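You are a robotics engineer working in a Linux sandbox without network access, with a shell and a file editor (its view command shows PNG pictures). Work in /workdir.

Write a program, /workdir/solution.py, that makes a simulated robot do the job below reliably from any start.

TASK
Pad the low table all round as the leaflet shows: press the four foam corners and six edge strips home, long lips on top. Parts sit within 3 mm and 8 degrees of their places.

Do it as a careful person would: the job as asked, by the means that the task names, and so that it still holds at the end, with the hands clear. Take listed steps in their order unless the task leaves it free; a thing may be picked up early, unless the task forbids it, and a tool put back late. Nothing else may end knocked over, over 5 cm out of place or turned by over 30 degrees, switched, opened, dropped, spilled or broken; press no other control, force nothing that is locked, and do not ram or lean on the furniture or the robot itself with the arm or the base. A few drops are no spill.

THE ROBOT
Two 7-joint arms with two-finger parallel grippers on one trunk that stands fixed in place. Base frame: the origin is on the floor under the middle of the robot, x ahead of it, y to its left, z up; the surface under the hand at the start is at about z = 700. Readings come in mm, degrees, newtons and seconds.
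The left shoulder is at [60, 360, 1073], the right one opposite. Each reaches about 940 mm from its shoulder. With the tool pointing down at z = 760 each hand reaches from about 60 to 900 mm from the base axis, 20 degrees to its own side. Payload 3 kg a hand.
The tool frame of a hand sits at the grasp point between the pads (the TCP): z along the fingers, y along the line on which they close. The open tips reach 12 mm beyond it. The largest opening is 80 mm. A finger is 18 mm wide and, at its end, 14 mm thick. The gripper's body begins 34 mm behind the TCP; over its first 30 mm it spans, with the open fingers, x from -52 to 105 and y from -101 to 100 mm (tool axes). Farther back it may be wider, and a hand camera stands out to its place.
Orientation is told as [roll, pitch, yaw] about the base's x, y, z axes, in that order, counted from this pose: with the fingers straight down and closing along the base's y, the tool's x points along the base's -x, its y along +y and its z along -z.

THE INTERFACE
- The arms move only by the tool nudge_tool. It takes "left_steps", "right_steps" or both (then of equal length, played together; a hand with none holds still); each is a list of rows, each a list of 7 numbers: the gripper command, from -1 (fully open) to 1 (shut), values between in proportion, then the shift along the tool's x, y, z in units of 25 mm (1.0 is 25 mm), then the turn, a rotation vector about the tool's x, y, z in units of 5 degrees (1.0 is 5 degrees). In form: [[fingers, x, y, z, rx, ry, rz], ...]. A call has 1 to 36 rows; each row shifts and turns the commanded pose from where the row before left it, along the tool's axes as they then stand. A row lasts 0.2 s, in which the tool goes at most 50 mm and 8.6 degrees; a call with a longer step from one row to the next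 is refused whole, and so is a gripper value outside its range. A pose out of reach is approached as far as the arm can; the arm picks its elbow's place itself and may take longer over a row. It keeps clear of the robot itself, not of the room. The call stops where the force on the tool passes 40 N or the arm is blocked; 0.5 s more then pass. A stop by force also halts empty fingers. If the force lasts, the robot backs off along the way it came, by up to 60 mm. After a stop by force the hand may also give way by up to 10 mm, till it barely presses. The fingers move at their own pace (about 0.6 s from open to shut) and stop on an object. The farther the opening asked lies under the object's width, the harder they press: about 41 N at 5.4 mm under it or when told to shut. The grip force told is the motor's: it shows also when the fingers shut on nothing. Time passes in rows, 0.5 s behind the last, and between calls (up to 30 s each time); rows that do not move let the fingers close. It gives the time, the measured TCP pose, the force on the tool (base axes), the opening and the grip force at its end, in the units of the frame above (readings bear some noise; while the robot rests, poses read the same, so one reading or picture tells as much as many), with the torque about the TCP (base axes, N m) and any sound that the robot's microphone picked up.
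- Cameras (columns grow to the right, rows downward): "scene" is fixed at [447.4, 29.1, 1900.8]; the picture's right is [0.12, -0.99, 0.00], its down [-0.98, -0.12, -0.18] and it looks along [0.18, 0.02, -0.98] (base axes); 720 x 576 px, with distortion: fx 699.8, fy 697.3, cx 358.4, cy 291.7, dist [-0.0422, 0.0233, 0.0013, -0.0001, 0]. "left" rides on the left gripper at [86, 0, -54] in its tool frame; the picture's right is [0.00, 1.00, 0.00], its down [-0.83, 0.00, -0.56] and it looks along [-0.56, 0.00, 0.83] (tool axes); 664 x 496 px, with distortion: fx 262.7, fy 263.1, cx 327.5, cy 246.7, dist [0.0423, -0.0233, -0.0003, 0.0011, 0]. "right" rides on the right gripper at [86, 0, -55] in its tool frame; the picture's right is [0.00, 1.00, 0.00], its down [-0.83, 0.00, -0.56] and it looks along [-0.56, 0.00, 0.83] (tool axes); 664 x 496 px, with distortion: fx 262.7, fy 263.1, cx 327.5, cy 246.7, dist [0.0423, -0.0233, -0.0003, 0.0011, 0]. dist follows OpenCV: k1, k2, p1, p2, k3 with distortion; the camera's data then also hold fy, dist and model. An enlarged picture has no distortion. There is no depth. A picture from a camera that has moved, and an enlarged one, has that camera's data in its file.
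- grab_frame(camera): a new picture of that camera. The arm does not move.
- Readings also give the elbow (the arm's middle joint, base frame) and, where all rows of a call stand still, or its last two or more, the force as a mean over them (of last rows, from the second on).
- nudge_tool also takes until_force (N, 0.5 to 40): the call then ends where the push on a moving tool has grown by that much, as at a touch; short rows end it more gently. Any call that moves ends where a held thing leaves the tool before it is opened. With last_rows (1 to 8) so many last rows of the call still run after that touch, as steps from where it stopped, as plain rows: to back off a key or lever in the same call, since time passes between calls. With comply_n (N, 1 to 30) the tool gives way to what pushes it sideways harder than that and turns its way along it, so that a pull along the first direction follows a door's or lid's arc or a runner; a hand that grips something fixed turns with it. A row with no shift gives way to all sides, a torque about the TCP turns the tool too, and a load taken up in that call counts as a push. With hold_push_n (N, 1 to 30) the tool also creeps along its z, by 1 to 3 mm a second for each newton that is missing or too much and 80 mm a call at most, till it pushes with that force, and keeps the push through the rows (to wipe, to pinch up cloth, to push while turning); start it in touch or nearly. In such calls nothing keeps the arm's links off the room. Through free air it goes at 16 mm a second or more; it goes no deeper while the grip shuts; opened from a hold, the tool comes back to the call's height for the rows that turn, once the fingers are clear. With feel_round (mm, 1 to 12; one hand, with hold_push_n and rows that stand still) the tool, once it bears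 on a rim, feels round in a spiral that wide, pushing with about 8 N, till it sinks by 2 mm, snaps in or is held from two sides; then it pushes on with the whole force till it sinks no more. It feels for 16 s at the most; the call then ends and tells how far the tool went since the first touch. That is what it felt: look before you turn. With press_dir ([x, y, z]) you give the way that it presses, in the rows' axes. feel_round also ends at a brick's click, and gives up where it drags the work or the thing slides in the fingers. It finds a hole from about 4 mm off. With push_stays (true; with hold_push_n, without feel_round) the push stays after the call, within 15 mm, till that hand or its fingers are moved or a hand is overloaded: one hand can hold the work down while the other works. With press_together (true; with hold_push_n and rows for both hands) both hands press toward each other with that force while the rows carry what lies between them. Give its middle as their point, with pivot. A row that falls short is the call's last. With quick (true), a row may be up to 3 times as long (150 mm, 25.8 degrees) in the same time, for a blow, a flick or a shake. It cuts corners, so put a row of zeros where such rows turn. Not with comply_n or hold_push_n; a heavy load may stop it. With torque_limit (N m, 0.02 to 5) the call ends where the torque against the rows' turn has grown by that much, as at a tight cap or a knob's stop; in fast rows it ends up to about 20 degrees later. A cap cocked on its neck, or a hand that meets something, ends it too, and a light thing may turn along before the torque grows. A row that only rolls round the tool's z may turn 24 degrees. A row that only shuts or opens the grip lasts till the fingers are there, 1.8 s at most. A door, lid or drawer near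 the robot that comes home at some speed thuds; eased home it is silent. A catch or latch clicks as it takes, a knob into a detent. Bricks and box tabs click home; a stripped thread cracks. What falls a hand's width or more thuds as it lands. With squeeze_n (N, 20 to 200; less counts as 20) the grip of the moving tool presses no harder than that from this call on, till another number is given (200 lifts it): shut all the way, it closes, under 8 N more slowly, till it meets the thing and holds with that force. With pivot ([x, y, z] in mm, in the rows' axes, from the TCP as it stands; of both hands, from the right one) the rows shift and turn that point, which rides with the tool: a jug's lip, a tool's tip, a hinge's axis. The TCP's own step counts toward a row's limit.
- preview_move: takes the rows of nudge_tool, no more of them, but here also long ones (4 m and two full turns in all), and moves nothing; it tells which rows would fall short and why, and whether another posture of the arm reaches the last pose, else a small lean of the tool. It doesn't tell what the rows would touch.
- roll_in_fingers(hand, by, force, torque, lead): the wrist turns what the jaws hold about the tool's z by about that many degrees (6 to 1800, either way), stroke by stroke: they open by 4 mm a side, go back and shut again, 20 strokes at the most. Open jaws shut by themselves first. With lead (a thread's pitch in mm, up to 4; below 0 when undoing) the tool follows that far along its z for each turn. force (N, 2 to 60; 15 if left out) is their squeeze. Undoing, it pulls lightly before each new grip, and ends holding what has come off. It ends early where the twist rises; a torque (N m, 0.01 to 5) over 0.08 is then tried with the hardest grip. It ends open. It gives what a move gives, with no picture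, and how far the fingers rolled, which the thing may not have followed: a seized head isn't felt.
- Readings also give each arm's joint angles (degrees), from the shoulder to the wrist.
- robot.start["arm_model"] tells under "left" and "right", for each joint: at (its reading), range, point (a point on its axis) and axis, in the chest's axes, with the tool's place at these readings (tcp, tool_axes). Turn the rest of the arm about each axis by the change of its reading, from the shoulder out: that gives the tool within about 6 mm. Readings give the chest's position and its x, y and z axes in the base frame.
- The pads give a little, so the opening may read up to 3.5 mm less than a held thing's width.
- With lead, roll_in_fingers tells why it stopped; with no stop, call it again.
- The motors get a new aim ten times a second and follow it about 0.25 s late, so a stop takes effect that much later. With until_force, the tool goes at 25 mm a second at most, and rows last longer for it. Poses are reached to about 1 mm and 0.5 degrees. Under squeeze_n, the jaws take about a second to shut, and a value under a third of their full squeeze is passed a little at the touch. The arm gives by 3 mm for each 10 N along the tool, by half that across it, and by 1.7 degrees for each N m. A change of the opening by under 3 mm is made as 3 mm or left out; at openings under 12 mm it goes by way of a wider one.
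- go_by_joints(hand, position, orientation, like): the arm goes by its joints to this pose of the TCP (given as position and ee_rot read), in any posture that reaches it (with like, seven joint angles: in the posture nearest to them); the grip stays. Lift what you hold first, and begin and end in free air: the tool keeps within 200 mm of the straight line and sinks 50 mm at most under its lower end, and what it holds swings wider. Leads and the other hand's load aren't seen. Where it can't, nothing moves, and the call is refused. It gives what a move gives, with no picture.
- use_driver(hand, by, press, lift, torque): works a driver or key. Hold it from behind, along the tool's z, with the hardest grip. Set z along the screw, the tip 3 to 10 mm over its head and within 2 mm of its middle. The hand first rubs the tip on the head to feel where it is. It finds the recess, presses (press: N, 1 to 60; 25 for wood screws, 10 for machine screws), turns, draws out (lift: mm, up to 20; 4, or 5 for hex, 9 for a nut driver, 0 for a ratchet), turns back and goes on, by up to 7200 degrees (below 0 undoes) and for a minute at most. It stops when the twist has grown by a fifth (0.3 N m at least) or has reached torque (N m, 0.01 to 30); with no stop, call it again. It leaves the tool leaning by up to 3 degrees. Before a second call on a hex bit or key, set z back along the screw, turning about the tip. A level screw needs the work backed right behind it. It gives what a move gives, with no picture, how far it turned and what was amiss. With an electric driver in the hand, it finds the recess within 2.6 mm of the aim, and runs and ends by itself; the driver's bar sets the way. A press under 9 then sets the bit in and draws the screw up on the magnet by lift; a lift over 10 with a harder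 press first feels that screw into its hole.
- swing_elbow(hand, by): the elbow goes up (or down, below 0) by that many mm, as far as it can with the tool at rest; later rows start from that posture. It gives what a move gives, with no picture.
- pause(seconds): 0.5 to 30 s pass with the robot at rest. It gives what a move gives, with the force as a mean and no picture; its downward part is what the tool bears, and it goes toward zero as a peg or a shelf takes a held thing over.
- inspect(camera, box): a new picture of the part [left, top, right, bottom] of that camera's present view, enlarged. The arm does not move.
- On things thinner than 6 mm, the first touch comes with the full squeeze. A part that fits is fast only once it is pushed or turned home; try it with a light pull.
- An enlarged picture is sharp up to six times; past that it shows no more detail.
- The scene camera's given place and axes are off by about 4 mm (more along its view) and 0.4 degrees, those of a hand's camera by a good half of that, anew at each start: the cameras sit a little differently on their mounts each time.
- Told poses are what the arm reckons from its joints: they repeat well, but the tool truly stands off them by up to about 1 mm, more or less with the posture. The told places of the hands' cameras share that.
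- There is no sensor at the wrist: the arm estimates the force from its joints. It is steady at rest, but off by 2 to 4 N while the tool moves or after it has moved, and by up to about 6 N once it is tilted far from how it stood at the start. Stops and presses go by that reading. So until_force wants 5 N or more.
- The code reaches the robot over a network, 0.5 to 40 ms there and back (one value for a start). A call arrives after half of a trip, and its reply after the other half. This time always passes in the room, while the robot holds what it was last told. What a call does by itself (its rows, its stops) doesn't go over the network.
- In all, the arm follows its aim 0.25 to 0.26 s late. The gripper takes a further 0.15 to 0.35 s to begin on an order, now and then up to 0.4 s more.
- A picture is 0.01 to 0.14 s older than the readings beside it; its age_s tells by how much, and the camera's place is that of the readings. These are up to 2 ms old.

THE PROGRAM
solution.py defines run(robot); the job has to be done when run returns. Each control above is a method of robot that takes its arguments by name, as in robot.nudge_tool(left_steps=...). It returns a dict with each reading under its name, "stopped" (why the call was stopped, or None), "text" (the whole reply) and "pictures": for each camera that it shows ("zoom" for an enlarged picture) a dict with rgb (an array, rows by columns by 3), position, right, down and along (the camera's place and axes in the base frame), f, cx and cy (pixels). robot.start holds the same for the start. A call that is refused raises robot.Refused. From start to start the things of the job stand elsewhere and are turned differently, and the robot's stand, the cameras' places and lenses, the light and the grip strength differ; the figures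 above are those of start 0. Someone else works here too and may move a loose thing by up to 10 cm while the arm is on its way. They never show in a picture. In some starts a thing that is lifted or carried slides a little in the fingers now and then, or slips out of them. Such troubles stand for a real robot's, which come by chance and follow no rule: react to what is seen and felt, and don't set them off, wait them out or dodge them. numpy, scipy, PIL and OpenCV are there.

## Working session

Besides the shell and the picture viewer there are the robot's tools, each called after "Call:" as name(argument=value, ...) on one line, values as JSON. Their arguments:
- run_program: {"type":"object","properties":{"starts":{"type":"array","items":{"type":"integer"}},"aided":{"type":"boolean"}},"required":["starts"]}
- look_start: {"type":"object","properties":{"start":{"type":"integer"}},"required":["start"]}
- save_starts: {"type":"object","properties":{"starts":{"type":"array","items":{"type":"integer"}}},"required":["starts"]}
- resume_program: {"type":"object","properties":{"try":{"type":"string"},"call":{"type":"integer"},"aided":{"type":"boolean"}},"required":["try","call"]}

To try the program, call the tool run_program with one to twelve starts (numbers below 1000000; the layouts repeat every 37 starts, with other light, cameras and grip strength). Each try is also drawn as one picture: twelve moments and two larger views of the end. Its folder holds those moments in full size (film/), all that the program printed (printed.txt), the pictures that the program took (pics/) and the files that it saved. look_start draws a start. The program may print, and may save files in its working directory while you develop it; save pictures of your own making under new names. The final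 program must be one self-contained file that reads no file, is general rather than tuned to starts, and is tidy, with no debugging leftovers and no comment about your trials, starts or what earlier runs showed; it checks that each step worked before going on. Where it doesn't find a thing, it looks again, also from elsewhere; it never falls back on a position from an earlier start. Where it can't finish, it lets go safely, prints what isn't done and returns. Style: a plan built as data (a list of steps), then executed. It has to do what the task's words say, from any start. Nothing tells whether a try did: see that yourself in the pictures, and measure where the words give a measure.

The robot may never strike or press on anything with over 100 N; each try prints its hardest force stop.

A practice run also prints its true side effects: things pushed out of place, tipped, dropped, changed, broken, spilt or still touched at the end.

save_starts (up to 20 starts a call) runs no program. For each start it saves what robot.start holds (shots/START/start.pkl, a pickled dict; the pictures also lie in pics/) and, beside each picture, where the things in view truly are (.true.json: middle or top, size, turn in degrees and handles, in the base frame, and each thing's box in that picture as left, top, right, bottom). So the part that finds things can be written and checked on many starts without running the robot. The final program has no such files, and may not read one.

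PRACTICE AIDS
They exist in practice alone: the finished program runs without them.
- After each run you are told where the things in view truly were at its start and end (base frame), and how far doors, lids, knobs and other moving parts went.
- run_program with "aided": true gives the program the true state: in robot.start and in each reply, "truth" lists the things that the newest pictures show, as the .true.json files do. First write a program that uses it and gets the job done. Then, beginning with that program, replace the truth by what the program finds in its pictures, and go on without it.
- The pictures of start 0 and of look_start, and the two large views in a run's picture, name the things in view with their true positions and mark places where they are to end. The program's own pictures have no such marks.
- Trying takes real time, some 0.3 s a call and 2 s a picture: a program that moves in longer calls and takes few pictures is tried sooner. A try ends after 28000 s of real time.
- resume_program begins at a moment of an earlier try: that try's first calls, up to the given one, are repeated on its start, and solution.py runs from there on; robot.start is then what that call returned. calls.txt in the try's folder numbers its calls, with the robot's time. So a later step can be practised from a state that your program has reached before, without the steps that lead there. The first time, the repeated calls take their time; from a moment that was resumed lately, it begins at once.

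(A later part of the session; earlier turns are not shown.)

```bash
cd /workdir; cat src/j_job.py
```

```text
# ---------------------------------------------------------------- the job

# Places for the left hand's camera (mirrored for the right one), with the hand's yaw and pitch.
LOOKOUTS = [((600, 350, 1220), 0, 24), ((740, 480, 1130), -80, 14), ((520, 250, 1200), -50, 40),
            ((480, 430, 1120), -30, 5)]
LIP_OVER = {"strip": 18.0, "corner": 23.0}  # how far out the long lip lies over the top, the short one not yet under it
ASIDES = (-45, 45, -100, 100, -170, 170, -240, 240, -310, 310)  # how far to the side the table may be carried at a time
FIRMEST_PUSH = 30.0
ATTEMPTS = 7  # for each step of the plan
PLAIN = {"strip": 0.96, "corner": 0.8}  # the share of its outline that fits when it is plain how a guard lies
HOOKED = 8.0  # this near to its seat a guard hangs on the edge by itself


def lookout(hand, eye, yaw, pitch):
    side = hand.arm.side
    return shift(*np.multiply(eye, (1, side, 1))) @ turn("z", yaw * side) @ turn("y", pitch) @ FINGERS_DOWN @ shift(-86, 0, 54)


class Job:
    def __init__(self, robot):
        self.body = Body(robot)
        self.hands = self.body.hands
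        self.room = Room(self.body)
        self.seats = leaflet()
        self.filled = {}
        self.hooked = {}
        self.vain_presses = 0
        self.worker = None
        self.block = None
        self.home = None

    @property
    def table(self):
        return self.room.table

    @property
    def loose(self):
        return self.room.carried_by(None)

    @property
    def held(self):
        return next((guard for guard in self.room.guards if guard.carrier in self.hands), None)

    @property
    def open_seats(self):
        return [seat for seat in self.seats if seat not in self.filled]

    # ---- getting about

    def check(self, arrived):
        if not arrived:
            raise Trouble(self.body.last_stop)

    def move(self, hand, *poses, **options):
        self.check(hand.go(*poses, **options))

    def try_travel(self, hand, goal):
        """Takes the hand to the goal if there is a free way, and tells whether there was."""
        cruise = self.table.pose[2, 3] + 95 if self.table else BENCH + 400
        way = plan_route(hand, goal, cruise, self.room.things)
        if way is not None:
            self.check(hand.follow(way))
        return way is not None

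    def travel(self, hand, goal):
        for in_the_way in (self.body.other(hand), hand):
            if self.try_travel(hand, goal):
                return
            self.park(in_the_way)
        if not self.try_travel(hand, goal):
            raise Trouble(f"the {hand.name} hand has no free way")

    def park(self, hand):
        """Takes the hand out to its own side, with the elbow up."""
        side = hand.arm.side
        goal = shift(560, 500 * side, 1080) @ turn("z", -65 * side) @ FINGERS_DOWN
        if not self.try_travel(hand, goal):
            self.move(hand, raised(hand.pose, np.clip(goal[2, 3] - hand.pose[2, 3], 0, 180)))
        joints = hand.arm.reach(goal)[0][0]
        if np.abs(hand.joints - joints).max() > np.radians(25):
            self.check(hand.go_by_joints(goal, joints))

    # ---- looking round

    def look_round(self, places):
        """Takes pictures from one lookout after the other until the table and all guards are found."""
        views = []
        for place in places:
            for hand in self.hands:
                hand.asked = hand.asked if self.room.carried_by(hand) else 80
                self.travel(hand, lookout(hand, *place))
            views += [self.room.look(hand) for hand in self.hands]
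            yield views

    def survey(self):
        for views in self.look_round(LOOKOUTS):
            for view in views[-2:]:
                view.learn_cast()
            if self.room.find_table(views):
                break
        else:
            raise Trouble("the table is nowhere to be seen")
        views = views + [self.align(hand) for hand in self.hands]
        mounts = {camera: (0.3,) * 6 for camera in self.room.cameras.values()}
        fit({self.table: (10, 10, 10, 4, 4, 4), **mounts}, views, self.room.things)
        self.home = self.table.pose
        self.room.find_guards(views)
        fit({**{thing: (5, 5, 5, 1.5, 1.5, 3) for thing in [self.table, *self.loose]}, **mounts}, views, self.room.things, (4, 2))
        if any(map(self.room.missing, WANTED)):
            self.search()
        self.room.turn_strips_alike()
        self.room.keep_off_leaflet()

    def align(self, hand):
        """Shows the camera its own open fingers against the table's top."""
        for pose in backdrop_poses(hand, self.table)[:3]:
            self.travel(hand, pose)
            view = self.room.look(hand)
            aligned = align_camera(view)
            self.park(hand)
            if aligned:
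                return view
            view.camera.pose = shift()
        raise Trouble(f"the {hand.name} camera does not see its own fingers")

    def search(self):
        """Finds the table and the loose guards anew."""
        for views in self.look_round(LOOKOUTS):
            if self.room.find_table(views):
                for guard in self.loose:
                    if not self.room.refit(guard, views, (3, 3, 3, 1, 1, 3), (6, 3, 2)):
                        self.room.guards.remove(guard)
                for seat in self.open_seats[:1]:
                    self.check_seat(seat, views)
                self.room.find_guards(views)
                if len(views) > 2:
                    self.room.find_guards(views, any_attitude=True)
                if not any(map(self.room.missing, WANTED)):
                    return

    def check_seat(self, seat, views):
        """Sees whether a guard that has left the fingers has stayed on the edge."""
        if seat.tried and seat not in self.hooked and self.room.missing(seat.kind):
            guard = Thing(seat.kind, seat.pose, self.table, seat.tried[-1][1])
            self.room.guards.append(guard)
            if self.room.refit(guard, views, (4, 4, 3, 4, 8, 4), (6, 3, 2)) and self.hangs(guard, seat):
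                self.hooked[seat], self.worker, self.vain_presses = guard, seat.tried[-1][0], 0
            else:
                self.room.guards.remove(guard)

    # ---- carrying the table

    def carry_table(self, goal):
        """Lifts the table between both hands and sets it down at the goal."""
        poses = best_bearing(self.hands, self.table.pose, goal, self.filled, self.room.fixtures)[1]
        if poses is None:
            raise Trouble("the hands cannot carry the table there")
        for hand, pose in zip(self.hands, poses):
            hand.asked = 70
            self.travel(hand, raised(backed_off(pose, 20), 70))
        self.follow_table([self.room.look(hand) for hand in self.hands], 8)
        for hand, pose in zip(self.hands, poses):
            self.move(hand, backed_off(pose, 20), step=8, until_force=12)
        unloaded = [hand.force for hand in self.hands]
        try:
            self.both([backed_off(pose, -1.5) for pose in poses], step=3)
            if min((hand.force - free) @ outward(hand.pose) for hand, free in zip(self.hands, unloaded)) < 4:
                raise Trouble("the hands have not met the table's edges")
            self.lift_across(goal)
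        finally:
            for hand in self.hands:
                self.move(hand, backed_off(hand.pose, 25), step=3)
            for hand in self.hands:
                self.move(hand, raised(hand.pose, 35), step=5, until_force=6)
                self.move(hand, raised(hand.pose, 95))
        self.follow_table([self.room.look(hand) for hand in self.hands], 30)

    def lift_across(self, goal):
        before, level = self.table.pose, self.hands[0].pose[2, 3]
        try:
            self.both([raised(hand.pose, 55) for hand in self.hands], step=5)
            for guard in self.loose:
                guard.pose = goal @ inverse(before) @ guard.pose if on_top(self.table, guard.pose) else guard.pose
            self.table.pose = goal
            self.both([goal @ inverse(before) @ hand.pose for hand in self.hands], step=8, pivot=before)
        finally:
            down = level - 16 - self.hands[0].pose[2, 3]
            self.both([raised(hand.pose, down) for hand in self.hands], step=4)

    def both(self, goals, step, pivot=shift()):
        """Moves both hands at once to their goals, turning about the pivot."""
        count = int(np.ceil(max(gap(hand.pose, goal)[0] for hand, goal in zip(self.hands, goals)) / step))
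        ways = {hand: [between(pivot, goal @ inverse(hand.pose) @ pivot, (k + 1) / count) @ inverse(pivot) @ hand.pose
                       for k in range(count)] for hand, goal in zip(self.hands, goals)}
        self.check(self.body.play(ways))
        if max(gap(hand.pose, goal)[0] for hand, goal in zip(self.hands, goals)) > 10:
            raise Trouble("the hands have fallen short")

    def move_table(self, asides):
        """Carries the table to where the work goes best, and tells whether that is a new place."""
        goal = best_work_place(self.hands, self.open_seats, self.loose, self.table, self.room.fixtures, asides)
        elsewhere = max(gap(goal, self.table.pose)) > 1
        if elsewhere:
            self.carry_table(goal)
        return elsewhere

    def bring_within_reach(self):
        sides = [guard.pose[1, 3] for guard in self.loose]
        off_centre = 0.4 * (min(sides) + max(sides)) - self.table.pose[1, 3]
        self.move_table([off_centre * (abs(off_centre) > 25)])

    def put_table_back(self):
        if not self.open_seats and out_of_place(self.table.pose, self.home):
            yaw = wrap(heading(self.home[:, 0]) - heading(self.table.pose[:, 0]))
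            self.carry_table(moved(self.table.pose, (self.home - self.table.pose)[:3, 3] * (1, 1, 0), yaw))
            if out_of_place(self.table.pose, self.home):
                raise Trouble("the table is not back in its place")

    # ---- taking a guard

    def choose(self, seat):
        """The hand, the guard and the grip for this seat, and whether the guard is set down on the way; or None."""
        fixed = [thing for thing in self.room.things if thing not in self.loose]
        now = {(hand, guard): rate_pick(hand, guard, self.room.things) + RELAY * (not on_top(self.table, guard.pose))
               for hand, guard in itertools.product(self.hands, self.loose)}
        later = {pair: rate_pick(*pair, fixed) for pair in now}
        cost, *choice = share_out(self.hands, self.open_seats, self.loose, self.table, self.room.fixtures,
                                  lambda each, *pair: (now if each is seat else later)[pair])[0]
        if cost < OUT_OF_QUESTION:
            return choice
        return self.choose_hold([guard for guard in self.loose if guard.kind == seat.kind
                                 and all(np.isinf(now[hand, guard]).all() for hand in self.hands)])

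    def choose_hold(self, guards):
        """Like choose, for standing one of these guards on the table's top."""
        for guard in sorted(guards, key=lambda each: not on_top(self.table, each.pose)):
            found = best_hold(self.hands, guard, self.table, self.room.things)
            if found:
                return found[0], guard, found[1], True
        return None

    def close_ups(self, hand, guard, grip):
        """Pictures of the guard from the camera's side of the grip, and then from the opposite side."""
        tool, strip = guard.pose @ grip.pose, guard.kind == "strip"
        options = list(itertools.product((70, 35, 0) if strip else [0], (0, 20, -20), (0, 25)))
        reached = False
        for yaw in heading(tool[:, 1]) + np.array([-90, 90]):
            poses = [shift(*guard.pose[:3, 3] + 145 * UP) @ turn("z", yaw) @ shift(-beyond) @ turn("x", lean)
                     @ turn("y", pitch) @ FINGERS_DOWN for beyond, lean, pitch in options]
            poses = [pose for pose, cost in zip(poses, ease(hand, poses, self.room.things, 80)[1]) if cost < 0.7]
            if poses and self.try_travel(hand, poses[0]):
                reached = True
                yield self.room.look(hand)
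        if not reached:
            yield self.room.look(hand)

    def examine(self, hand, guard, grip):
        """Looks at the guard until it is plain how it lies; returns a picture, and whether it lies as was thought."""
        self.travel(hand, raised(guard.pose @ grip.pose, 135))
        views, found = [], []
        for view in self.close_ups(hand, guard, grip):
            views.append(view)
            fits = self.room.identify(guard.kind, guard.pose, [view], instead_of=guard)
            found += fits
            if fits and fits[0][0] > PLAIN[guard.kind] and all(fits[0][0] > share + 0.08 for share, _ in fits[1:]):
                break
        if all(share < 0.8 for share, _ in found):
            found += self.room.identify(guard.kind, guard.pose, views, instead_of=guard, any_attitude=True)
        if not found:
            self.room.guards.remove(guard)
            raise Trouble(f"the {guard.kind} is not where it was")
        before = guard.pose
        guard.pose = max(found, key=lambda each: each[0] + 0.04 * (gap(each[1].pose, before)[1] < 25))[1].pose
        return views[0], gap(guard.pose, before)[1] < 25

    def fetch(self, seat):
        """Lifts a guard for this seat; returns it, and whether it has to be set down on the way."""
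        for _ in range(6):
            guards = [guard for guard in self.loose if guard.kind == seat.kind]
            choice = guards and self.choose(seat)
            if guards and not choice and self.move_table(ASIDES):
                continue
            choice = choice or self.choose_hold([guard for guard in guards if not on_top(self.table, guard.pose)])
            if not choice:
                break
            hand, guard, grip, relayed = choice
            hand.asked = grip.opening
            view, as_thought = self.examine(hand, guard, grip)
            if as_thought:
                self.pick(hand, guard, grip, view)
                return guard, relayed
        raise Trouble(f"no {seat.kind} can be brought there")

    def pick(self, hand, guard, grip, view):
        if gap(hand.pose, guard.pose @ grip.pose)[1] > 45:
            self.travel(hand, raised(guard.pose @ grip.pose, 135))
        self.move(hand, raised(guard.pose @ grip.pose, 135), raised(guard.pose @ grip.pose, 35))
        if not self.room.refit(guard, [view, self.room.look(hand)], (8, 8, 8, 1.5, 1.5, 6)):
            self.room.guards.remove(guard)
            raise Trouble(f"the {guard.kind} is not where it was")
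        in_hand = self.close_on(hand, guard, grip, raised(guard.pose @ grip.pose, 22))
        guard.carrier, guard.pose, guard.grip, guard.missed = hand, in_hand, grip, []
        self.move(hand, raised(hand.pose, 20), step=5)
        self.move(hand, raised(hand.pose, 70))
        self.feel_grip(guard)

    def close_on(self, hand, guard, grip, near):
        """Sets the fingers round the guard, as deep as they get without pressing on anything, and shuts them."""
< truncated lines 311-367 >
...rd.kind, self.table, others)
            if np.isfinite(cost):
                self.hand_over(guard, *handover)
        hand, tool = guard.carrier, inverse(guard.pose)
        for goals in (spots, slanted(spots, guard.kind, tool, guard.grip.opening)):
            cost = rate_spots(hand, goals, tool, others)
            if np.isfinite(cost).any():
                break
        else:
            raise Trouble(f"there is no room to set the {guard.kind} down")
        usable = np.flatnonzero(np.isfinite(cost))
        seat = next(seat for seat in self.open_seats if seat.kind == guard.kind)
        cost[usable] += rate_onward(self.hands, spots[usable], seat, self.table, self.room.fixtures, others)
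        best = np.argmin(cost + [(gap(guard.place, goal)[1] / 150) ** 2 for goal in goals])
        self.travel(hand, raised(goals[best] @ tool, 45))
        self.check_grip(guard, self.room.look(hand))
        goal = goals[best] @ inverse(guard.pose)
        self.move(hand, raised(goal, 12), step=10)
        hand.go(raised(goal, -14), step=2, until_force=6)
        hand.go(raised(hand.pose, 1.5))
        self.let_go(guard, None, spots[best], wider=12)

    # ---- pressing it on

    def aim(self, guard, seat, out, up):
        return seat.at(self.table, out, up) @ inverse(guard.pose)

    def best_block(self, hand, blocks, other_postures):
        things = [thing for thing in self.room.things if thing.carrier not in self.hands]
        cost = rate_blocks(hand, blocks, other_postures, self.table, things).max(axis=0)
        if not np.isfinite(cost.min()):
            raise Trouble(f"there is no room for the {hand.name} hand at the table's edge")
        return blocks[cost.argmin()]

    def take_places(self, worker, poses, seat):
        """Brings the working hand to the last of its poses, and the other hand over the opposite edge."""
        backer = self.body.other(worker)
        block = self.best_block(backer, seat.blocks, worker.arm.reach(poses)[0])
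        backer.asked = block.opening
        places = [(backer, block.at(self.table, 8, HOVER)), (worker, poses[-1])]
        for first, second in (places, places[::-1]):
            self.travel(*first)
            if self.try_travel(*second):
                break
            self.park(first[0])
        else:
            raise Trouble("the hands are in each other's way")
        return block, self.look_with_both(worker, 20)

    def look_with_both(self, worker, within):
        """Finds the table and what the working hand holds; returns that hand's picture."""
        views = [self.room.look(self.body.other(worker)), self.room.look(worker)]
        for guard in self.room.carried_by(worker):
            self.check_grip(guard, views[1])
        self.follow_table(views, within)
        return views[1]

    def start_backing(self, hand, block):
        """Sets the fingers behind the edge, so that the table cannot slide away from a push."""
        self.block = hand, block
        self.move(hand, block.at(self.table, 8, 35))
        self.move(hand, block.at(self.table, 8), block.at(self.table, 2), step=5, until_force=10)
        hand.settle(block.at(self.table))

    def stop_backing(self):
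        (hand, block), self.block = self.block, None
        self.move(hand, shift(*8 * self.table.pose[:3, :3] @ block.outward) @ hand.pose, step=4)
        self.move(hand, raised(hand.pose, HOVER))

    def follow_table(self, views, within):
        before = self.table.pose
        if not self.room.find_table(views) or gap(before, self.table.pose)[0] > within:
            raise Trouble("the table is not where it was")

    def look_at_seat(self, guard, seat, views):
        """Adds a picture to those taken on the way to the seat, and corrects the grip and the table's pose."""
        views.append(self.room.look(guard.carrier))
        self.check_grip(guard, views[-1])
        if not self.room.refit(self.table, views, (4, 4, 1.5, 0.5, 0.5, 1.5), focus=seat.at(self.table)[:3, 3]):
            raise Trouble("the table has moved")

    def line_up(self, guard, seat, view):
        """Brings the long lip over the table's top, correcting by a picture at each stop."""
        hand, outside, views = guard.carrier, OUTSIDE[seat.kind], [view]
        for out, high in ((outside, True), (outside, False), (outside - 11, False), (LIP_OVER[seat.kind], False)):
            if finger_gap(guard) < -3.5:
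                raise Trouble(f"the {seat.kind} has tipped in the fingers")
            pose = self.aim(guard, seat, out, 25 if high else max(2.5, 1.5 - finger_gap(guard)))
            self.move(hand, pose, step=12 if high else 5, until_force=10)
            if not high:
                hand.settle(pose, until_force=10)
            self.look_at_seat(guard, seat, views)

    def rest_on_top(self, hand, goal):
        """Lowers the long lip until it bears lightly on the table's top."""
        free, up = hand.force, self.table.pose[:3, 2]
        hand.go(goal, step=1, until_force=10)
        for _ in range(5):
            if (hand.force - free) @ up > 4.5:
                break
            hand.go(shift(*-up) @ hand.pose)
        hand.go(shift(*0.3 * max((hand.force - free) @ up - 3.5, 0) * up) @ hand.pose)
        return free

    def push_home(self, hand, goal, way, free):
        """Pushes to the goal and on, until a snap is heard or the push is firm."""
        hand.go(shift(*((goal - hand.pose)[:3, 3] @ way - 9) * way) @ hand.pose, step=1.5, until_force=12)
        for _ in range(32):
            far = (hand.pose - goal)[:3, 3] @ way > 18
            if self.snapped or far or hand.lost_hold() or (free - hand.force) @ way > FIRMEST_PUSH:
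                break
            hand.go(shift(*1.5 * way) @ hand.pose, step=0.8)
        hand.give_way(free)

    @property
    def snapped(self):
        """Whether a guard has been heard to snap on, and not to pop off again."""
        return "snap" in next((sound for sound in self.body.sounds[::-1] if "snap" in sound or "pop" in sound), "")

    def bring_to(self, seat):
        """Brings a guard, firmly held, over the seat; returns it, the other hand's block and a picture."""
        for _ in range(4):
            guard, relayed = self.fetch(seat)
            if not relayed:
                seat.tried.append((guard.carrier, guard.grip))
                stops = ((0, 0), (OUTSIDE[seat.kind], 0), (OUTSIDE[seat.kind], HOVER))
                block, view = self.take_places(guard.carrier, [self.aim(guard, seat, *stop) for stop in stops], seat)
                if not slid(guard):
                    return guard, block, view
            self.set_down(guard)
        raise Trouble(f"the {seat.kind} keeps sliding in the fingers")

    def push_on(self, guard, seat, view, aside):
        hand, (way, along) = guard.carrier, seat.at(self.table)[:3, :2].T
        self.line_up(guard, seat, view)
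        free = self.rest_on_top(hand, shift(*aside * along) @ self.aim(guard, seat, LIP_OVER[seat.kind], 0))
        self.push_home(hand, self.aim(guard, seat, 0, 0), way, free)

    def off_seat(self, guard, seat):
        return apply(inverse(seat.at(self.table)), guard.place[:3, 3])

    def hangs(self, guard, seat):
        return np.linalg.norm(self.off_seat(guard, seat)) < HOOKED

    def draw_back(self, guard, seat):
        """Draws the guard off the edge; returns a picture taken from there."""
        hand, way = guard.carrier, seat.at(self.table)[:3, 0]
        hand.go(shift(*((self.aim(guard, seat, OUTSIDE[seat.kind], 0) - hand.pose)[:3, 3] @ way) * way) @ hand.pose, step=3)
        return self.look_with_both(hand, 80)

    def offer(self, seat):
        """Pushes a guard onto the table's edge and lets go of it."""
        guard, block, view = self.bring_to(seat)
        hand, aside = guard.carrier, 0.0
        for _ in range(3):
            self.start_backing(self.body.other(hand), block)
            try:
                self.push_on(guard, seat, view, aside)
            except Trouble as trouble:
                print(f"{seat.name}: {trouble}")
            if self.snapped or hand.lost_hold():
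                break
            self.stop_backing()
            self.look_with_both(hand, 80)
            depth, along, _ = self.off_seat(guard, seat)
            if seat.neighbour and depth > -3:
                aside += seat.neighbour * np.clip(-seat.neighbour * along, 2, 5)
            elif self.hangs(guard, seat):
                break
            elif seat.kind == "strip":
                aside -= np.clip(along, -4, 4)
            view = self.draw_back(guard, seat)
            if self.hangs(guard, seat):
                break
            if slid(guard):
                raise Trouble(f"the {seat.kind} has slid in the fingers")
        else:
            raise Trouble(f"the {seat.kind} does not go onto the edge")
        self.leave_on_edge(guard, seat)

    def leave_on_edge(self, guard, seat):
        self.hooked[seat], self.worker, self.vain_presses = guard, guard.carrier, 0
        self.let_go(guard, self.table, inverse(self.table.pose) @ guard.place)
        self.note_snap(seat)
        if seat in self.hooked:
            self.find_hooked(seat, [self.room.look(self.worker)])

    def note_snap(self, seat):
        if self.snapped:
            self.body.sounds.clear()
            self.filled[seat] = self.hooked.pop(seat)
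            self.filled[seat].pose = seat.pose

    def find_hooked(self, seat, views):
        if not self.room.refit(self.hooked[seat], views, (6, 4, 3, 4, 8, 4)):
            self.room.guards.remove(self.hooked.pop(seat))
            raise Trouble(f"the {seat.kind} has come off the edge")

    def press(self, seat, hand):
        """Presses a guard that hangs on the edge home with the empty fingers."""
        presses = blocks_behind(seat.kind, seat.pose, table_with(Thing("table", shift()), [*seat.earlier, seat]))
        if self.block:
            self.stop_backing()
        press = self.best_block(hand, presses, [self.body.other(hand).joints])
        hand.asked = press.opening
        block, view = self.take_places(hand, [press.at(self.table), press.at(self.table, 20, HOVER)], seat)
        self.find_hooked(seat, [view])
        self.start_backing(self.body.other(hand), block)
        self.move(hand, press.at(self.table, 20, 35))
        self.move(hand, press.at(self.table, 20), step=5, until_force=10)
        way = seat.at(self.table)[:3, 0]
        self.push_home(hand, press.at(self.table, -1.2), way, hand.force)
        self.note_snap(seat)
        self.move(hand, shift(*-10 * way) @ hand.pose, step=4)
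        self.move(hand, raised(hand.pose, HOVER))
        if seat in self.hooked:
            self.vain_presses += 1
            raise Trouble(f"the {seat.kind} has not snapped on")

    def take_off(self, seat, hand):
        """Takes back a guard that hangs on the edge but does not snap on, and stands it on the table's top."""
        guard = self.hooked[seat]
        hand.asked = guard.grip.opening
        self.take_places(hand, [guard.place @ guard.grip.pose, raised(guard.place @ guard.grip.pose, HOVER)], seat)
        self.move(hand, raised(guard.place @ guard.grip.pose, 40))
        self.find_hooked(seat, [self.room.look(hand)])
        in_hand = self.close_on(hand, guard, guard.grip, raised(guard.place @ guard.grip.pose, 22))
        guard.carrier, guard.pose = hand, in_hand
        del self.hooked[seat]
        if not self.snapped:
            self.draw_back(guard, seat)
        if self.snapped or self.hangs(guard, seat):
            self.leave_on_edge(guard, seat)
        else:
            self.set_down(guard)

    def pad(self, seat):
        for hand in self.hands:
            if abs(np.degrees(hand.joints[2])) > 35 and not self.room.carried_by(hand):
                self.park(hand)
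        if seat in self.hooked:
            self.note_snap(seat)
        if seat in self.hooked and self.vain_presses:
            self.take_off(seat, self.worker)
        if seat not in self.filled and seat not in self.hooked:
            self.offer(seat)
        if seat in self.hooked:
            self.press(seat, self.worker)
        if self.block:
            self.stop_backing()
        self.look_with_both(self.worker, 40)

    def look_over(self):
        """Makes sure that every guard still sits on its seat."""
        unseen = self.seats
        for views in self.look_round(LOOKOUTS):
            self.follow_table(views, 40)
            unseen = [seat for seat in unseen if not self.room.refit(self.filled[seat], views, (1,) * 6, (3, 2))]
            if not unseen:
                return
        raise Trouble("not seen in place: " + ", ".join(seat.name for seat in unseen))

    # ---- ending a step that went wrong, and the job

    def free_hands(self):
        if self.block:
            self.stop_backing()
        if self.held and self.snapped:
            self.leave_on_edge(self.held, self.open_seats[0])
        for hand in self.hands:
            if hand.lost_hold():
                hand.open_to(80)
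                self.room.guards = [guard for guard in self.room.guards if guard.carrier is not hand]
        if self.held:
            self.set_down(self.held)

    def recover(self):
        self.free_hands()
        if self.table:
            self.search()

    def lay_on_top(self):
        """Lays a guard that cannot be stood upright on the table's top as it is held."""
        guard = self.held
        if guard:
            hand = guard.carrier
            over_middle = shift(*(self.table.pose - guard.place)[:3, 3]) @ hand.pose
            self.travel(hand, raised(over_middle, 120))
            hand.go(raised(over_middle, 15), step=5, until_force=6)
            self.let_go(guard, None, guard.place)

    def give_up(self):
        for step in (self.free_hands, self.lay_on_top, self.withdraw):
            try:
                step()
            except Trouble as trouble:
                print(f"while giving up: {trouble}")

    def withdraw(self):
        for hand in self.hands:
            self.park(hand)


def run(robot):
    job = Job(robot)
    plan = [("find the table and the guards", job.survey, ()),
            ("bring the table within reach", job.bring_within_reach, ()),
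            *((f"press on {seat.name}", job.pad, (seat,)) for seat in job.seats),
            ("put the table back", job.put_table_back, ()),
            ("look the padding over", job.look_over, ()),
            ("take the hands away", job.withdraw, ())]
    for number, (what, step, arguments) in enumerate(plan):
        for attempt in range(ATTEMPTS):
            try:
                if attempt:
                    job.recover()
                step(*arguments)
                break
            except Trouble as trouble:
                print(f"{what}: {trouble}")
        else:
            job.give_up()
            print("Not done:", "; ".join(what for what, *_ in plan[number:]))
            return
```

```bash
cd /workdir; sed -n 305,372p src/j_job.py; cat src/i_room.py; cat hook.py
```

```text
        self.move(hand, raised(hand.pose, 20), step=5)
        self.move(hand, raised(hand.pose, 70))
        self.feel_grip(guard)

    def close_on(self, hand, guard, grip, near):
        """Sets the fingers round the guard, as deep as they get without pressing on anything, and shuts them."""
        goal = guard.place @ grip.pose
        hand.go(near, step=5, until_force=10)
        free = hand.force
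        if hand.go(goal, step=5, until_force=10):
            hand.settle(goal, until_force=10)
        if np.linalg.norm(hand.force - free) > 6:
            hand.give_way(free)
            hand.go(hand.pose @ shift(z=-1.5))
        short = (inverse(hand.pose) @ goal)[:3, 3]
        if np.hypot(*short[:2]) > 2 + short[2] / 2 or short[2] > (4 if grip in GRIPS[guard.kind] else 14):
            hand.go(near, step=5)
            guard.missed.append(grip)
            raise Trouble(f"the fingers do not get round the {guard.kind}")
        hand.squeeze_to(grip.squeezed)
        return shift(z=short[2]) @ inverse(grip.pose)

    def hand_over(self, guard, meeting, grip):
        """Gives a guard to the other hand, which takes it by the long lip."""
        giver, taker = guard.carrier, self.body.other(guard.carrier)
        taker.asked = grip.opening
        self.park(taker)
        self.travel(giver, meeting @ inverse(guard.pose))
        self.check_grip(guard, self.room.look(giver))
        self.travel(taker, guard.place @ grip.pose @ shift(z=-STAND_OFF))
        views = [self.room.look(taker)]
        self.move(taker, guard.place @ grip.pose @ shift(z=-50), step=12)
        if not self.room.refit(guard, views + [self.room.look(taker)], (3, 3, 3, 4, 4, 4), (20, 10, 5, 3, 2)):
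            raise Trouble(f"the {guard.kind} is not seen in the fingers")
        in_hand = self.close_on(taker, guard, grip, guard.place @ grip.pose @ shift(z=-35))
        giver.release(guard.grip.width, guard.grip.opening)
        guard.carrier, guard.pose, guard.grip = taker, in_hand, grip
        taker.squeeze_to(taker.asked)
        self.move(giver, giver.pose @ shift(z=-STAND_OFF), step=10)
        self.park(giver)
        self.check_grip(guard, self.room.look(taker))

    def feel_grip(self, guard):
        if guard.carrier.lost_hold():
            raise Trouble(f"the {guard.kind} is not in the fingers")

    def check_grip(self, guard, view):
        self.feel_grip(guard)
        self.room.refit(guard, [view], (3, 3, 3, 6, 6, 6), (20, 10, 5, 3, 2))

    def let_go(self, guard, carrier, pose, wider=0):
        hand = guard.carrier
        hand.release(guard.grip.width, guard.grip.opening + wider)
        guard.carrier, guard.pose = carrier, pose
        clear = hand.pose @ shift(z=-20)
        self.move(hand, clear, raised(clear, HOVER - 20), step=10)

    def set_down(self, guard):
        """Stands the guard on the table's top, so that it can be taken from there to the next seat."""
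        others = [thing for thing in self.room.things if thing is not guard]
        spots = spots_on(self.table, guard.kind, others)
        if np.isinf(rate_spots(guard.carrier, spots, inverse(guard.pose), others)).all():
            cost, *handover = plan_handover(guard.carrier, guard.grip, guard.kind, self.table, others)
            if np.isfinite(cost):
                self.hand_over(guard, *handover)
        hand, tool = guard.carrier, inverse(guard.pose)
        for goals in (spots, slanted(spots, guard.kind, tool, guard.grip.opening)):
            cost = rate_spots(hand, goals, tool, others)


# ---------------------------------------------------------------- what the robot knows of the room

BENCH = 700.0
WANTED = {"strip": 6, "corner": 4}


class Room:
    def __init__(self, body):
        self.body = body
        self.cameras = {hand: Camera() for hand in body.hands}
        self.table = None
        self.guards = []
        self.fixtures = []

    @property
    def things(self):
        return [self.table, Thing("legs", shift(), self.table), *self.fixtures, *self.guards] if self.table else []

    def carried_by(self, carrier):
        return [guard for guard in self.guards if guard.carrier is carrier]

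    def missing(self, kind):
        return WANTED[kind] - sum(guard.kind == kind for guard in self.guards)

    def look(self, hand):
        picture = self.body.call("grab_frame", camera=hand.name)["pictures"][hand.name]
        return View(picture, self.cameras[hand], self.body.hands, hand)

    def refit(self, thing, views, doubt, reaches=(12, 6, 3, 2), focus=None):
        """Corrects the thing's pose by the pictures; leaves it and tells so if they do not show it there."""
        before = thing.pose
        share, count = fit({thing: doubt}, views, self.things, reaches, focus)
        if share < 0.5 or count < 20:
            thing.pose = before
            return False
        return True

    def find_table(self, views):
        known = self.table is not None
        self.table = self.table or Thing("table", shift(z=BENCH + TABLE_HEIGHT))
        if known and self.refit(self.table, views, (10, 10, 5, 3, 3, 5), (20, 10, 5, 3, 2)):
            return True
        before = self.table.pose
        chart = from_above(views, "yellow", before[2, 3], [])
        for pose in itertools.islice(matches(chart, self.table.solid, before[2, 3]), 3):
            self.table.pose = pose @ turn("z", 180 * (pose[:3, 0] @ before[:3, 0] < 0))
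            if self.refit(self.table, views, (30, 30, 20, 8, 8, 8), (25, 12, 6, 3, 2)):
                return True
        self.table.pose = before
        self.table = self.table if known else None
        return False

    def find_guards(self, views, any_attitude=False):
        """Looks for the missing guards round the table's feet and on its top."""
        top = self.table.pose[2, 3] + TOP_SIZE[2] / 2
        for ground, kind in itertools.product((top - TABLE_HEIGHT + 4, top), WANTED):
            if self.missing(kind):
                chart = from_above(views, "pink", ground + FOAM / 2, self.things)
                for pose in matches(chart, SOLIDS[kind], ground + FOAM / 2):
                    if self.missing(kind) and (ground < top or on_top(self.table, pose)):
                        found = self.identify(kind, pose, views, any_attitude=any_attitude)
                        self.guards += [guard for _, guard in sorted(found, key=lambda each: -each[0] - 0.25 * each[1].upright)[:1]]

    def identify(self, kind, pose, views, instead_of=None, any_attitude=False):
        """Tries each way of lying at this place; returns the guards that fit and how well, the best first."""
        others = [thing for thing in self.things if thing is not instead_of]
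        level = shift(*pose[:3, 3]) @ turn("z", heading(pose[:, 1]) - 90)
        poses = [level @ turn("z", yaw) @ turn("y", roll) for roll in ROLLS[kind] for yaw in (0, 180)]
        if any_attitude:
            poses = tumbled(SOLIDS[kind], pose[:3, 3], views, others)
        elif min(gap(pose, each)[1] for each in poses) > 12:
            poses += [pose, pose @ turn("x", 180)]
        found = []
        for start in poses:
            guard, tilt = Thing(kind, start), 12 if any_attitude else 4
            share, count = fit({guard: (12, 12, 12, tilt, tilt, 12)}, views, others + [guard], (8, 4, 2))
            alone = room_for(spread_over(guard.pose, 0.7 * guard.solid.points), [each for each in others if each in self.guards])[0] > 0
            if share > 0.62 and count >= 25 and alone:
                found.append((share, guard))
        return sorted(found, key=lambda each: -each[0])

    def turn_strips_alike(self):
        """From afar a strip hardly shows where it is open; until a closer look it counts as lying like most."""
        strips = [guard for guard in self.guards if guard.kind == "strip"]
        mouths = sum(strip.pose[:3, 0] for strip in strips)
        for strip in strips:
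            strip.pose = strip.pose @ turn("z", 180 * (strip.pose[:3, 0] @ mouths < 0))

    def keep_off_leaflet(self):
        """The leaflet leans back from just behind the guards, between their two groups."""
        x, y, z = np.array([guard.pose[:3, 3] for guard in self.guards]).T
        self.fixtures = [Thing("leaflet", shift(x.max() + 80, (y.min() + y.max()) / 2, np.median(z) - FOAM / 2))]


# ---- dev hooks
import pickle, traceback
np.set_printoptions(precision=1, suppress=True, linewidth=220)
LOG = open('log.txt', 'w'); REC = []; JOB = []
def log(*a): print(*[np.round(x, 2) if isinstance(x, (float, np.floating)) else x for x in a], file=LOG, flush=True)
def six(p):
    t = untwist(p); return np.r_[t[:3], np.degrees(t[3:])]
def nameof(c): return None if c is None else getattr(c, 'name', 'table')
def truth_of(b, thing):
    c = [t for t in b.reading.get('truth', []) if thing.kind in t['name'] and 'size' in t and ('foam' in t['name'] or thing.kind == 'table')]
    if not c: return ''
    p = apply(thing.place, (0, 0, -67.2) if thing.kind == 'table' else (0, 0, 0))
    t = min(c, key=lambda t: np.linalg.norm(t['centre'] - p))
    yaw = heading(thing.place[:, 1 if thing.kind != 'table' else 0])
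    return f"err {(p - t['centre']) @ thing.place[:3, :3]} dyaw {(yaw - t['yaw'] + 90) % 180 - 90:.1f} tilt {np.degrees(np.arccos(thing.place[2, 2])):.1f}/{t['tilt']}"
_call = Body.call
def call(self, control, **k):
    self.n = getattr(self, 'n', 0) + 1
    r = _call(self, control, **k)
    heard = [l for l in r['text'].splitlines() if l.startswith('heard')]
    if control == 'go_by_joints': log(f'    #{self.n} by joints', np.array(r[k['hand'] + '_joint angles']), r['time'])
    if r['stopped'] or heard: log(f'    #{self.n}', (r['stopped'] or '')[:110], heard, r['left_ft_force'], r['right_ft_force'], *[(np.array(r[h.name + '_position'])) for h in self.hands if h.squeezing and 'left the' in (r['stopped'] or '')])
    return r
Body.call = call
_look = Room.look
def look(self, hand):
    v = _look(self, hand); v.n = self.body.n
    REC.append(dict(n=v.n, hand=hand.name, reading={k: x for k, x in self.body.reading.items() if k not in ('pictures', 'text')},
                    things=[(t.kind, t.pose, nameof(t.carrier), t.grip and (t.grip.pose, t.grip.width, t.grip.opening)) for t in self.things],
                    cams={h.name: (c.pose, c.cast) for h, c in self.cameras.items()}, asked={h.name: h.asked for h in self.body.hands}, home=JOB[0].home if JOB else None))
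    return v
Room.look = look
_fit = fit; LAST = [None]; SHARES = []
def fit(*a, **k):
    LAST[0] = _fit(*a, **k); SHARES.append(LAST[0][0]); return LAST[0]
_refit = Room.refit
def refit(self, thing, views, *a, **k):
    p = thing.pose; ok = _refit(self, thing, views, *a, **k)
    log(f'  #{self.body.n} fit', thing.kind, nameof(thing.carrier), 'ok' if ok else 'FAIL', f'{LAST[0][0]:.2f} {LAST[0][1]}', 'moved', six(inverse(p) @ thing.pose), truth_of(self.body, thing),
        f'open {thing.carrier.opening:.1f} {thing.carrier.read("gripper_force"):.1f}N gap {finger_gap(thing):.1f}' if isinstance(thing.carrier, Hand) else '')
    return ok
Room.refit = refit
def trace(name, after=None):
    f = getattr(Job, name)
    def g(self, *a, **k):
        if not JOB: JOB.append(self)
        if not after: log(f'#{getattr(self.body, "n", 0)} t={self.body.reading["time"]:.0f}', name, *[getattr(x, 'name', '') for x in a])
        try: r = f(self, *a, **k)
        except Trouble as e: log('  TROUBLE in', name, str(e)[:150]); raise
        if after: log(f'  #{self.body.n}', name, *after(self, r, *a))
        return r
    setattr(Job, name, g)
for n in ('survey', 'search', 'bring_within_reach', 'put_table_back', 'look_over', 'pad', 'recover', 'withdraw', 'park', 'set_down', 'press', 'take_off', 'draw_back', 'hand_over', 'move_table', 'carry_table'): trace(n)
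trace('survey', lambda j, r: [six(c.pose) for c in j.room.cameras.values()] + [len(j.loose), j.table.pose[:3, 3], truth_of(j.body, j.table)])
trace('choose', lambda j, r, s: r and [r[0].name, r[1].pose[:3, 3], 'grip', (GRIPS[s.kind] + HOLDS[s.kind]).index(r[2]), 'RELAY' * int(r[3])] or ['NONE'])
trace('take_places', lambda j, r, w, p, s: ['block', s.blocks.index(r[0]), truth_of(j.body, j.table)])
trace('examine', lambda j, r, h, g, grip: [r[1], truth_of(j.body, g), *SHARES[-2 * len(ROLLS[g.kind]):]])
trace('both', lambda j, r, *a: [h.force for h in j.hands] + [truth_of(j.body, j.table)])
trace('push_home', lambda j, r, h, goal, way, free: [j.snapped, 'past', (h.pose - goal)[:3, 3] @ way, 'F', h.force @ way, h.force, 'hold', j.block[0].force, 'curve', *CURVE])
trace('off_seat', lambda j, r, g, s: [r, truth_of(j.body, j.table)])
trace('close_on', lambda j, r, h, g, grip, near: ['short', (grip.pose @ r)[:3, 3], h.force])
trace('push_on', lambda j, r, g, s, v, a: ['aside', a])
trace('rest_on_top', lambda j, r, h, goal: ['dz', (h.pose - goal)[:3, 3] @ j.table.pose[:3, 2], h.force - r])
CURVE = []; _push = Job.push_home
def push_home(self, hand, goal, way, free):
    CURVE.clear(); go = hand.go
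    def g(*a, **k):
        r = go(*a, **k); CURVE.append(f'{(hand.pose - goal)[:3, 3] @ way:.0f}:{(free - hand.force) @ way:.0f}' + (f'/{hand.read("ft_torque")[2]:.1f}' if (free - hand.force) @ way > 9 else '')); return r
    hand.go = g
    try: return _push(self, hand, goal, way, free)
    finally: del hand.go
Job.push_home = push_home
_run = run
def run(robot):
    try: _run(robot)
    except Exception: log(traceback.format_exc()); raise
    finally: pickle.dump(REC, open('rec.pkl', 'wb'))
```

```bash
cd /workdir; cat src/c_body.py src/d_things.py
```

```text
# ---------------------------------------------------------------- moving

class Trouble(Exception):
    """A step has not gone as planned."""


def between(a, b, share):
    """The pose that lies this share of the straight way from a to b."""
    return a @ twist(share * untwist(inverse(a) @ b))


def divide(poses, step, degrees):
    """The way through the poses, after the first one, cut into short pieces."""
    way = []
    for a, b in zip(poses, poses[1:]):
        length, angle = gap(a, b)
        count = int(max(1, np.ceil(length / step), np.ceil(angle / degrees)))
        way += [between(a, b, (k + 1) / count) for k in range(count)]
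    return way


def raised(pose, by):
    return shift(z=by) @ pose


class Body:
    """The robot's controls and its newest readings."""

    def __init__(self, robot):
        self.robot = robot
        self.reading = robot.start
        self.sounds = []
        self.last_stop = None
        self.hands = [Hand(self, "left"), Hand(self, "right")]

    def call(self, control, **arguments):
        try:
            self.reading = {**self.reading, **getattr(self.robot, control)(**arguments)}
        except self.robot.Refused as refusal:
            raise Trouble(f"{control} was refused: {refusal}") from refusal
        self.sounds += [line for line in self.reading["text"].splitlines() if line.startswith("heard")]
        self.last_stop = self.reading["stopped"] or self.last_stop
        return self.reading

    def play(self, ways, **options):
        """Takes the hands along equally long ways; tells whether they got to the end."""
        rows = {f"{hand.name}_steps": hand.rows(way) for hand, way in ways.items()}
        for first in range(0, max(map(len, rows.values())), 36):
            piece = {name: steps[first:first + 36] for name, steps in rows.items()}
            if self.call("nudge_tool", **piece, **options)["stopped"]:
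                return False
        return True

    def wait(self, seconds):
        self.call("pause", seconds=seconds)

    def other(self, hand):
        return self.hands[hand is self.hands[0]]


class Hand:
    def __init__(self, body, name):
        self.body, self.name = body, name
        self.arm = Arm(body.reading, name)
        self.asked = float(np.clip(self.opening, 0, 80))
        self.squeezing = False

    def read(self, what):
        return np.array(self.body.reading[f"{self.name}_{what}"], float)

    @property
    def pose(self):
        pose = shift(*self.read("position"))
        pose[:3, :3] = Rotation.from_euler("xyz", self.read("ee_rot"), degrees=True).as_matrix()
        return pose @ FINGERS_DOWN

    @property
    def joints(self):
        return np.radians(self.read("joint angles"))

    @property
    def force(self):
        return self.read("ft_force")

    @property
    def opening(self):
        return float(self.read("opening"))

    def rows(self, way):
        steps = [untwist(inverse(a) @ b) for a, b in zip([self.pose] + way, way)]
        return [[1 - self.asked / 40, *map(float, s[:3] / 25), *map(float, np.degrees(s[3:]) / 5)] for s in steps]

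    def lost_hold(self):
        """Whether squeezing fingers feel nothing; squashed foam lets the force flicker, so it is read more than once."""
        for _ in range(3):
            if not self.squeezing or self.read("gripper_force") > 0.9:
                return False
            self.body.wait(0.5)
        return True

    def follow(self, way, **options):
        """Goes along the way, and on after a stop for a load that has only stirred in the fingers."""
        for _ in range(5):
            if self.body.play({self: way}, **options):
                return True
            if "left the tool" not in self.body.last_stop or self.lost_hold():
                break
            reached = int(np.argmin([sum(gap(self.pose, pose)) for pose in way]))
            way = divide([self.pose, way[reached]], 20, 6) + way[reached + 1:]
        return False

    def go(self, *poses, step=30, **options):
        return self.follow(divide([self.pose, *poses], step, 8), **options)

    def settle(self, pose, **options):
        """Takes out the last millimetre that the arm's joints leave."""
        for _ in range(4):
            length, angle = gap(self.pose, pose)
            if length < 0.4 and angle < 0.4 or not self.go(between(self.pose, pose, 0.8), **options):
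                break

    def give_way(self, free):
        """Yields until the force is about that of the free hand, so that nothing jumps when it is let go."""
        for _ in range(7):
            if np.linalg.norm(self.force - free) < 4.5:
                break
            self.go(shift(*0.25 * (self.force - free)) @ self.pose, step=2)

    def go_by_joints(self, pose, joints):
        angles = Rotation.from_matrix((pose @ inverse(FINGERS_DOWN))[:3, :3]).as_euler("xyz", degrees=True)
        return not self.body.call("go_by_joints", hand=self.name, position=pose[:3, 3].tolist(),
                                  orientation=angles.tolist(), like=np.degrees(joints).tolist())["stopped"]

    def open_to(self, width):
        self.asked, self.squeezing = float(np.clip(width, 0, 80)), False
        self.body.play({self: [self.pose]}, squeeze_n=20)

    def release(self, width, opening):
        """Lets a thing of this width go; squashed foam is given time to swell, since it jumps out of quick fingers."""
        if self.squeezing and self.opening < width - 7:
            while self.asked < width + 2:
                self.open_to(self.asked + 3.2)
        self.open_to(opening)

    def squeeze_to(self, width):
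        """Shuts the fingers and waits until the foam has given way."""
        self.open_to(width)
        self.squeezing = True
        for _ in range(6):
            before = self.opening
            self.body.wait(0.5)
            if abs(self.opening - before) < 0.3 and self.opening < width + 4:
                break


# ---------------------------------------------------------------- the things of the job

class Solid:
    """A union of convex pieces, each given by its corners."""

    def __init__(self, *pieces):
        hulls = [ConvexHull(piece) for piece in pieces]
        planes = [np.unique(hull.equations.round(4), axis=0) for hull in hulls]
        self.planes = np.array([np.resize(each, (max(map(len, planes)), 4)) for each in planes], np.float32)
        self.points = np.vstack([hull.points[hull.vertices] for hull in hulls])
        self.low, self.high = self.points.min(axis=0), self.points.max(axis=0)
        edges = [(hull.points[np.delete(hull.simplices[a], k)], hull.equations[[a, b]])
                 for hull in hulls for (a, k), b in np.ndenumerate(hull.neighbors)
                 if a < b and hull.equations[a, :3] @ hull.equations[b, :3] < 0.99999]
        self.edges, self.sides = map(np.array, zip(*edges))

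    def hit(self, eye, rays):
        """How far along each ray the solid begins, and its normal there."""
        depth, normals = np.full(len(rays), np.inf), np.zeros((len(rays), 3))
        with np.errstate(divide="ignore", invalid="ignore"):
            ends = np.stack([(self.low - eye) / rays, (self.high - eye) / rays])
            near = np.flatnonzero(np.maximum(ends.min(axis=0).max(axis=1), 0) < ends.max(axis=0).min(axis=1))
            slopes = np.tensordot(rays[near].astype(np.float32), self.planes[..., :3], (1, 2))
            crossings = -(self.planes @ np.append(eye, 1).astype(np.float32)) / slopes
        entries = np.where(slopes < 0, crossings, -np.inf)
        inside = entries.max(axis=2)
        inside[(inside > np.where(slopes > 0, crossings, np.inf).min(axis=2)) | (inside < 0)] = np.inf
        piece, each = inside.argmin(axis=1), np.arange(len(near))
        depth[near] = inside[each, piece]
        normals[near] = self.planes[piece, entries[each, piece].argmax(axis=1), :3]
        return depth, normals

    def distance(self, points):
        """About how far each point lies outside."""
        far = np.linalg.norm(np.maximum(np.maximum(self.low - points, points - self.high), 0), axis=-1)
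        near = far < 15
        inside = np.tensordot(points[near], self.planes[..., :3], (1, 2)) + self.planes[..., 3]
        far[near] = np.maximum(inside.max(axis=2).min(axis=1), np.where(far[near] > 0, far[near], -np.inf))
        return far

    def outline(self, eye):
        """The edges on the pieces' outlines as seen from the eye, and the way out of the piece at each."""
        facing = self.sides @ np.append(eye, 1) > 0
        chosen = facing[:, 0] != facing[:, 1]
        return self.edges[chosen], self.sides[chosen, :, :3].sum(axis=1)


# The section of the foam as three convex pieces; the first number grows towards the mouth.
SECTION = [[(-16.5, 5.9), (-14.3, 9.9), (-12.0, 12.8), (-9.8, 14.5), (-7.0, 15.9), (-3.7, 16.8), (0.3, 17.2),
            (4.2, 17.0), (8.5, 16.4), (12.4, 15.1), (16.5, 12.3), (17.2, 10.2), (15.9, 8.1), (13.8, 6.5), (8.6, 5.9)],
           [(-16.5, 5.9), (-17.2, 0.0), (-16.7, -5.9), (-6.5, -5.9), (-6.5, 5.9)],
           [(-16.7, -5.9), (-16.0, -9.6), (-14.2, -13.5), (-12.5, -16.1), (-10.4, -17.2), (2.1, -17.2), (3.6, -16.1),
            (5.0, -14.1), (5.7, -11.1), (5.0, -8.8), (3.3, -7.0), (1.0, -5.9)]]
FOAM, SLOT_END = 34.4, -6.5
STRIP_LENGTH, LEG_LENGTH = 139.0, 66.0
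CORNER_TIP = -37.7
TOP_SIZE, TOP_ROUNDING = np.array([391.0, 250.5, 11.6]), 13.0
TABLE_HEIGHT = 146.0


def corner_piece(section, leg):
    """One convex piece of one leg, from its end face round to the mitre."""
    bend, points = 10.9, []
    for u, z in section:
        inset = u + FOAM / 2
        points.append((LEG_LENGTH, inset, z))
        if inset >= bend:
            points.append((inset, inset, z))
        else:
            points += [(bend - (bend - inset) * np.sin(a), bend - (bend - inset) * np.cos(a), z)
                       for a in np.radians([0, 22.5, 45])]
    return apply(shift(CORNER_TIP) @ turn("z", 45), np.array(points) * (1, -1, 1)) * (1, leg, 1)


def table_top():
    arc = np.radians(np.linspace(0, 90, 5))
    quarter = TOP_SIZE[:2] / 2 - TOP_ROUNDING + TOP_ROUNDING * np.c_[np.cos(arc), np.sin(arc)]
    quarter = np.c_[quarter, np.full(5, TOP_SIZE[2] / 2)]
    return Solid(np.vstack([quarter * signs for signs in itertools.product((1, -1), repeat=3)]))


SOLIDS = {"strip": Solid(*[[(u, y * STRIP_LENGTH / 2, z) for u, z in piece for y in (1, -1)] for piece in SECTION]),
          "corner": Solid(*[corner_piece(piece, leg) for piece in SECTION for leg in (1, -1)]),
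          "table": table_top(),
          "legs": Solid(box_points((-150, -85, TOP_SIZE[2] / 2 - TABLE_HEIGHT), (150, 85, 0), 300)),
          "leaflet": Solid([(x, y, z) for x, z in ((0, 0), (300, 0), (170, 260)) for y in (-220, 220)]),
          "floor": Solid(box_points((300, -2000, -100), (2000, 2000, 0), 4000))}


@dataclass(eq=False)
class Thing:
    """Something with a pose, which counts from what carries it: a hand, the table or the room."""
    kind: str
    pose: np.ndarray
    carrier: object = None
    grip: object = None
    missed: list = field(default_factory=list)  # the grips that did not get round it where it lies

    @property
    def colour(self):
        return {"table": "yellow", "strip": "pink", "corner": "pink"}.get(self.kind)

    @property
    def solid(self):
        return SOLIDS[self.kind]

    @property
    def upright(self):
        return self.place[2, 2] > 0.9

    @property
    def place(self):
        return self.pose if self.carrier is None else self.carrier.pose @ self.pose
```

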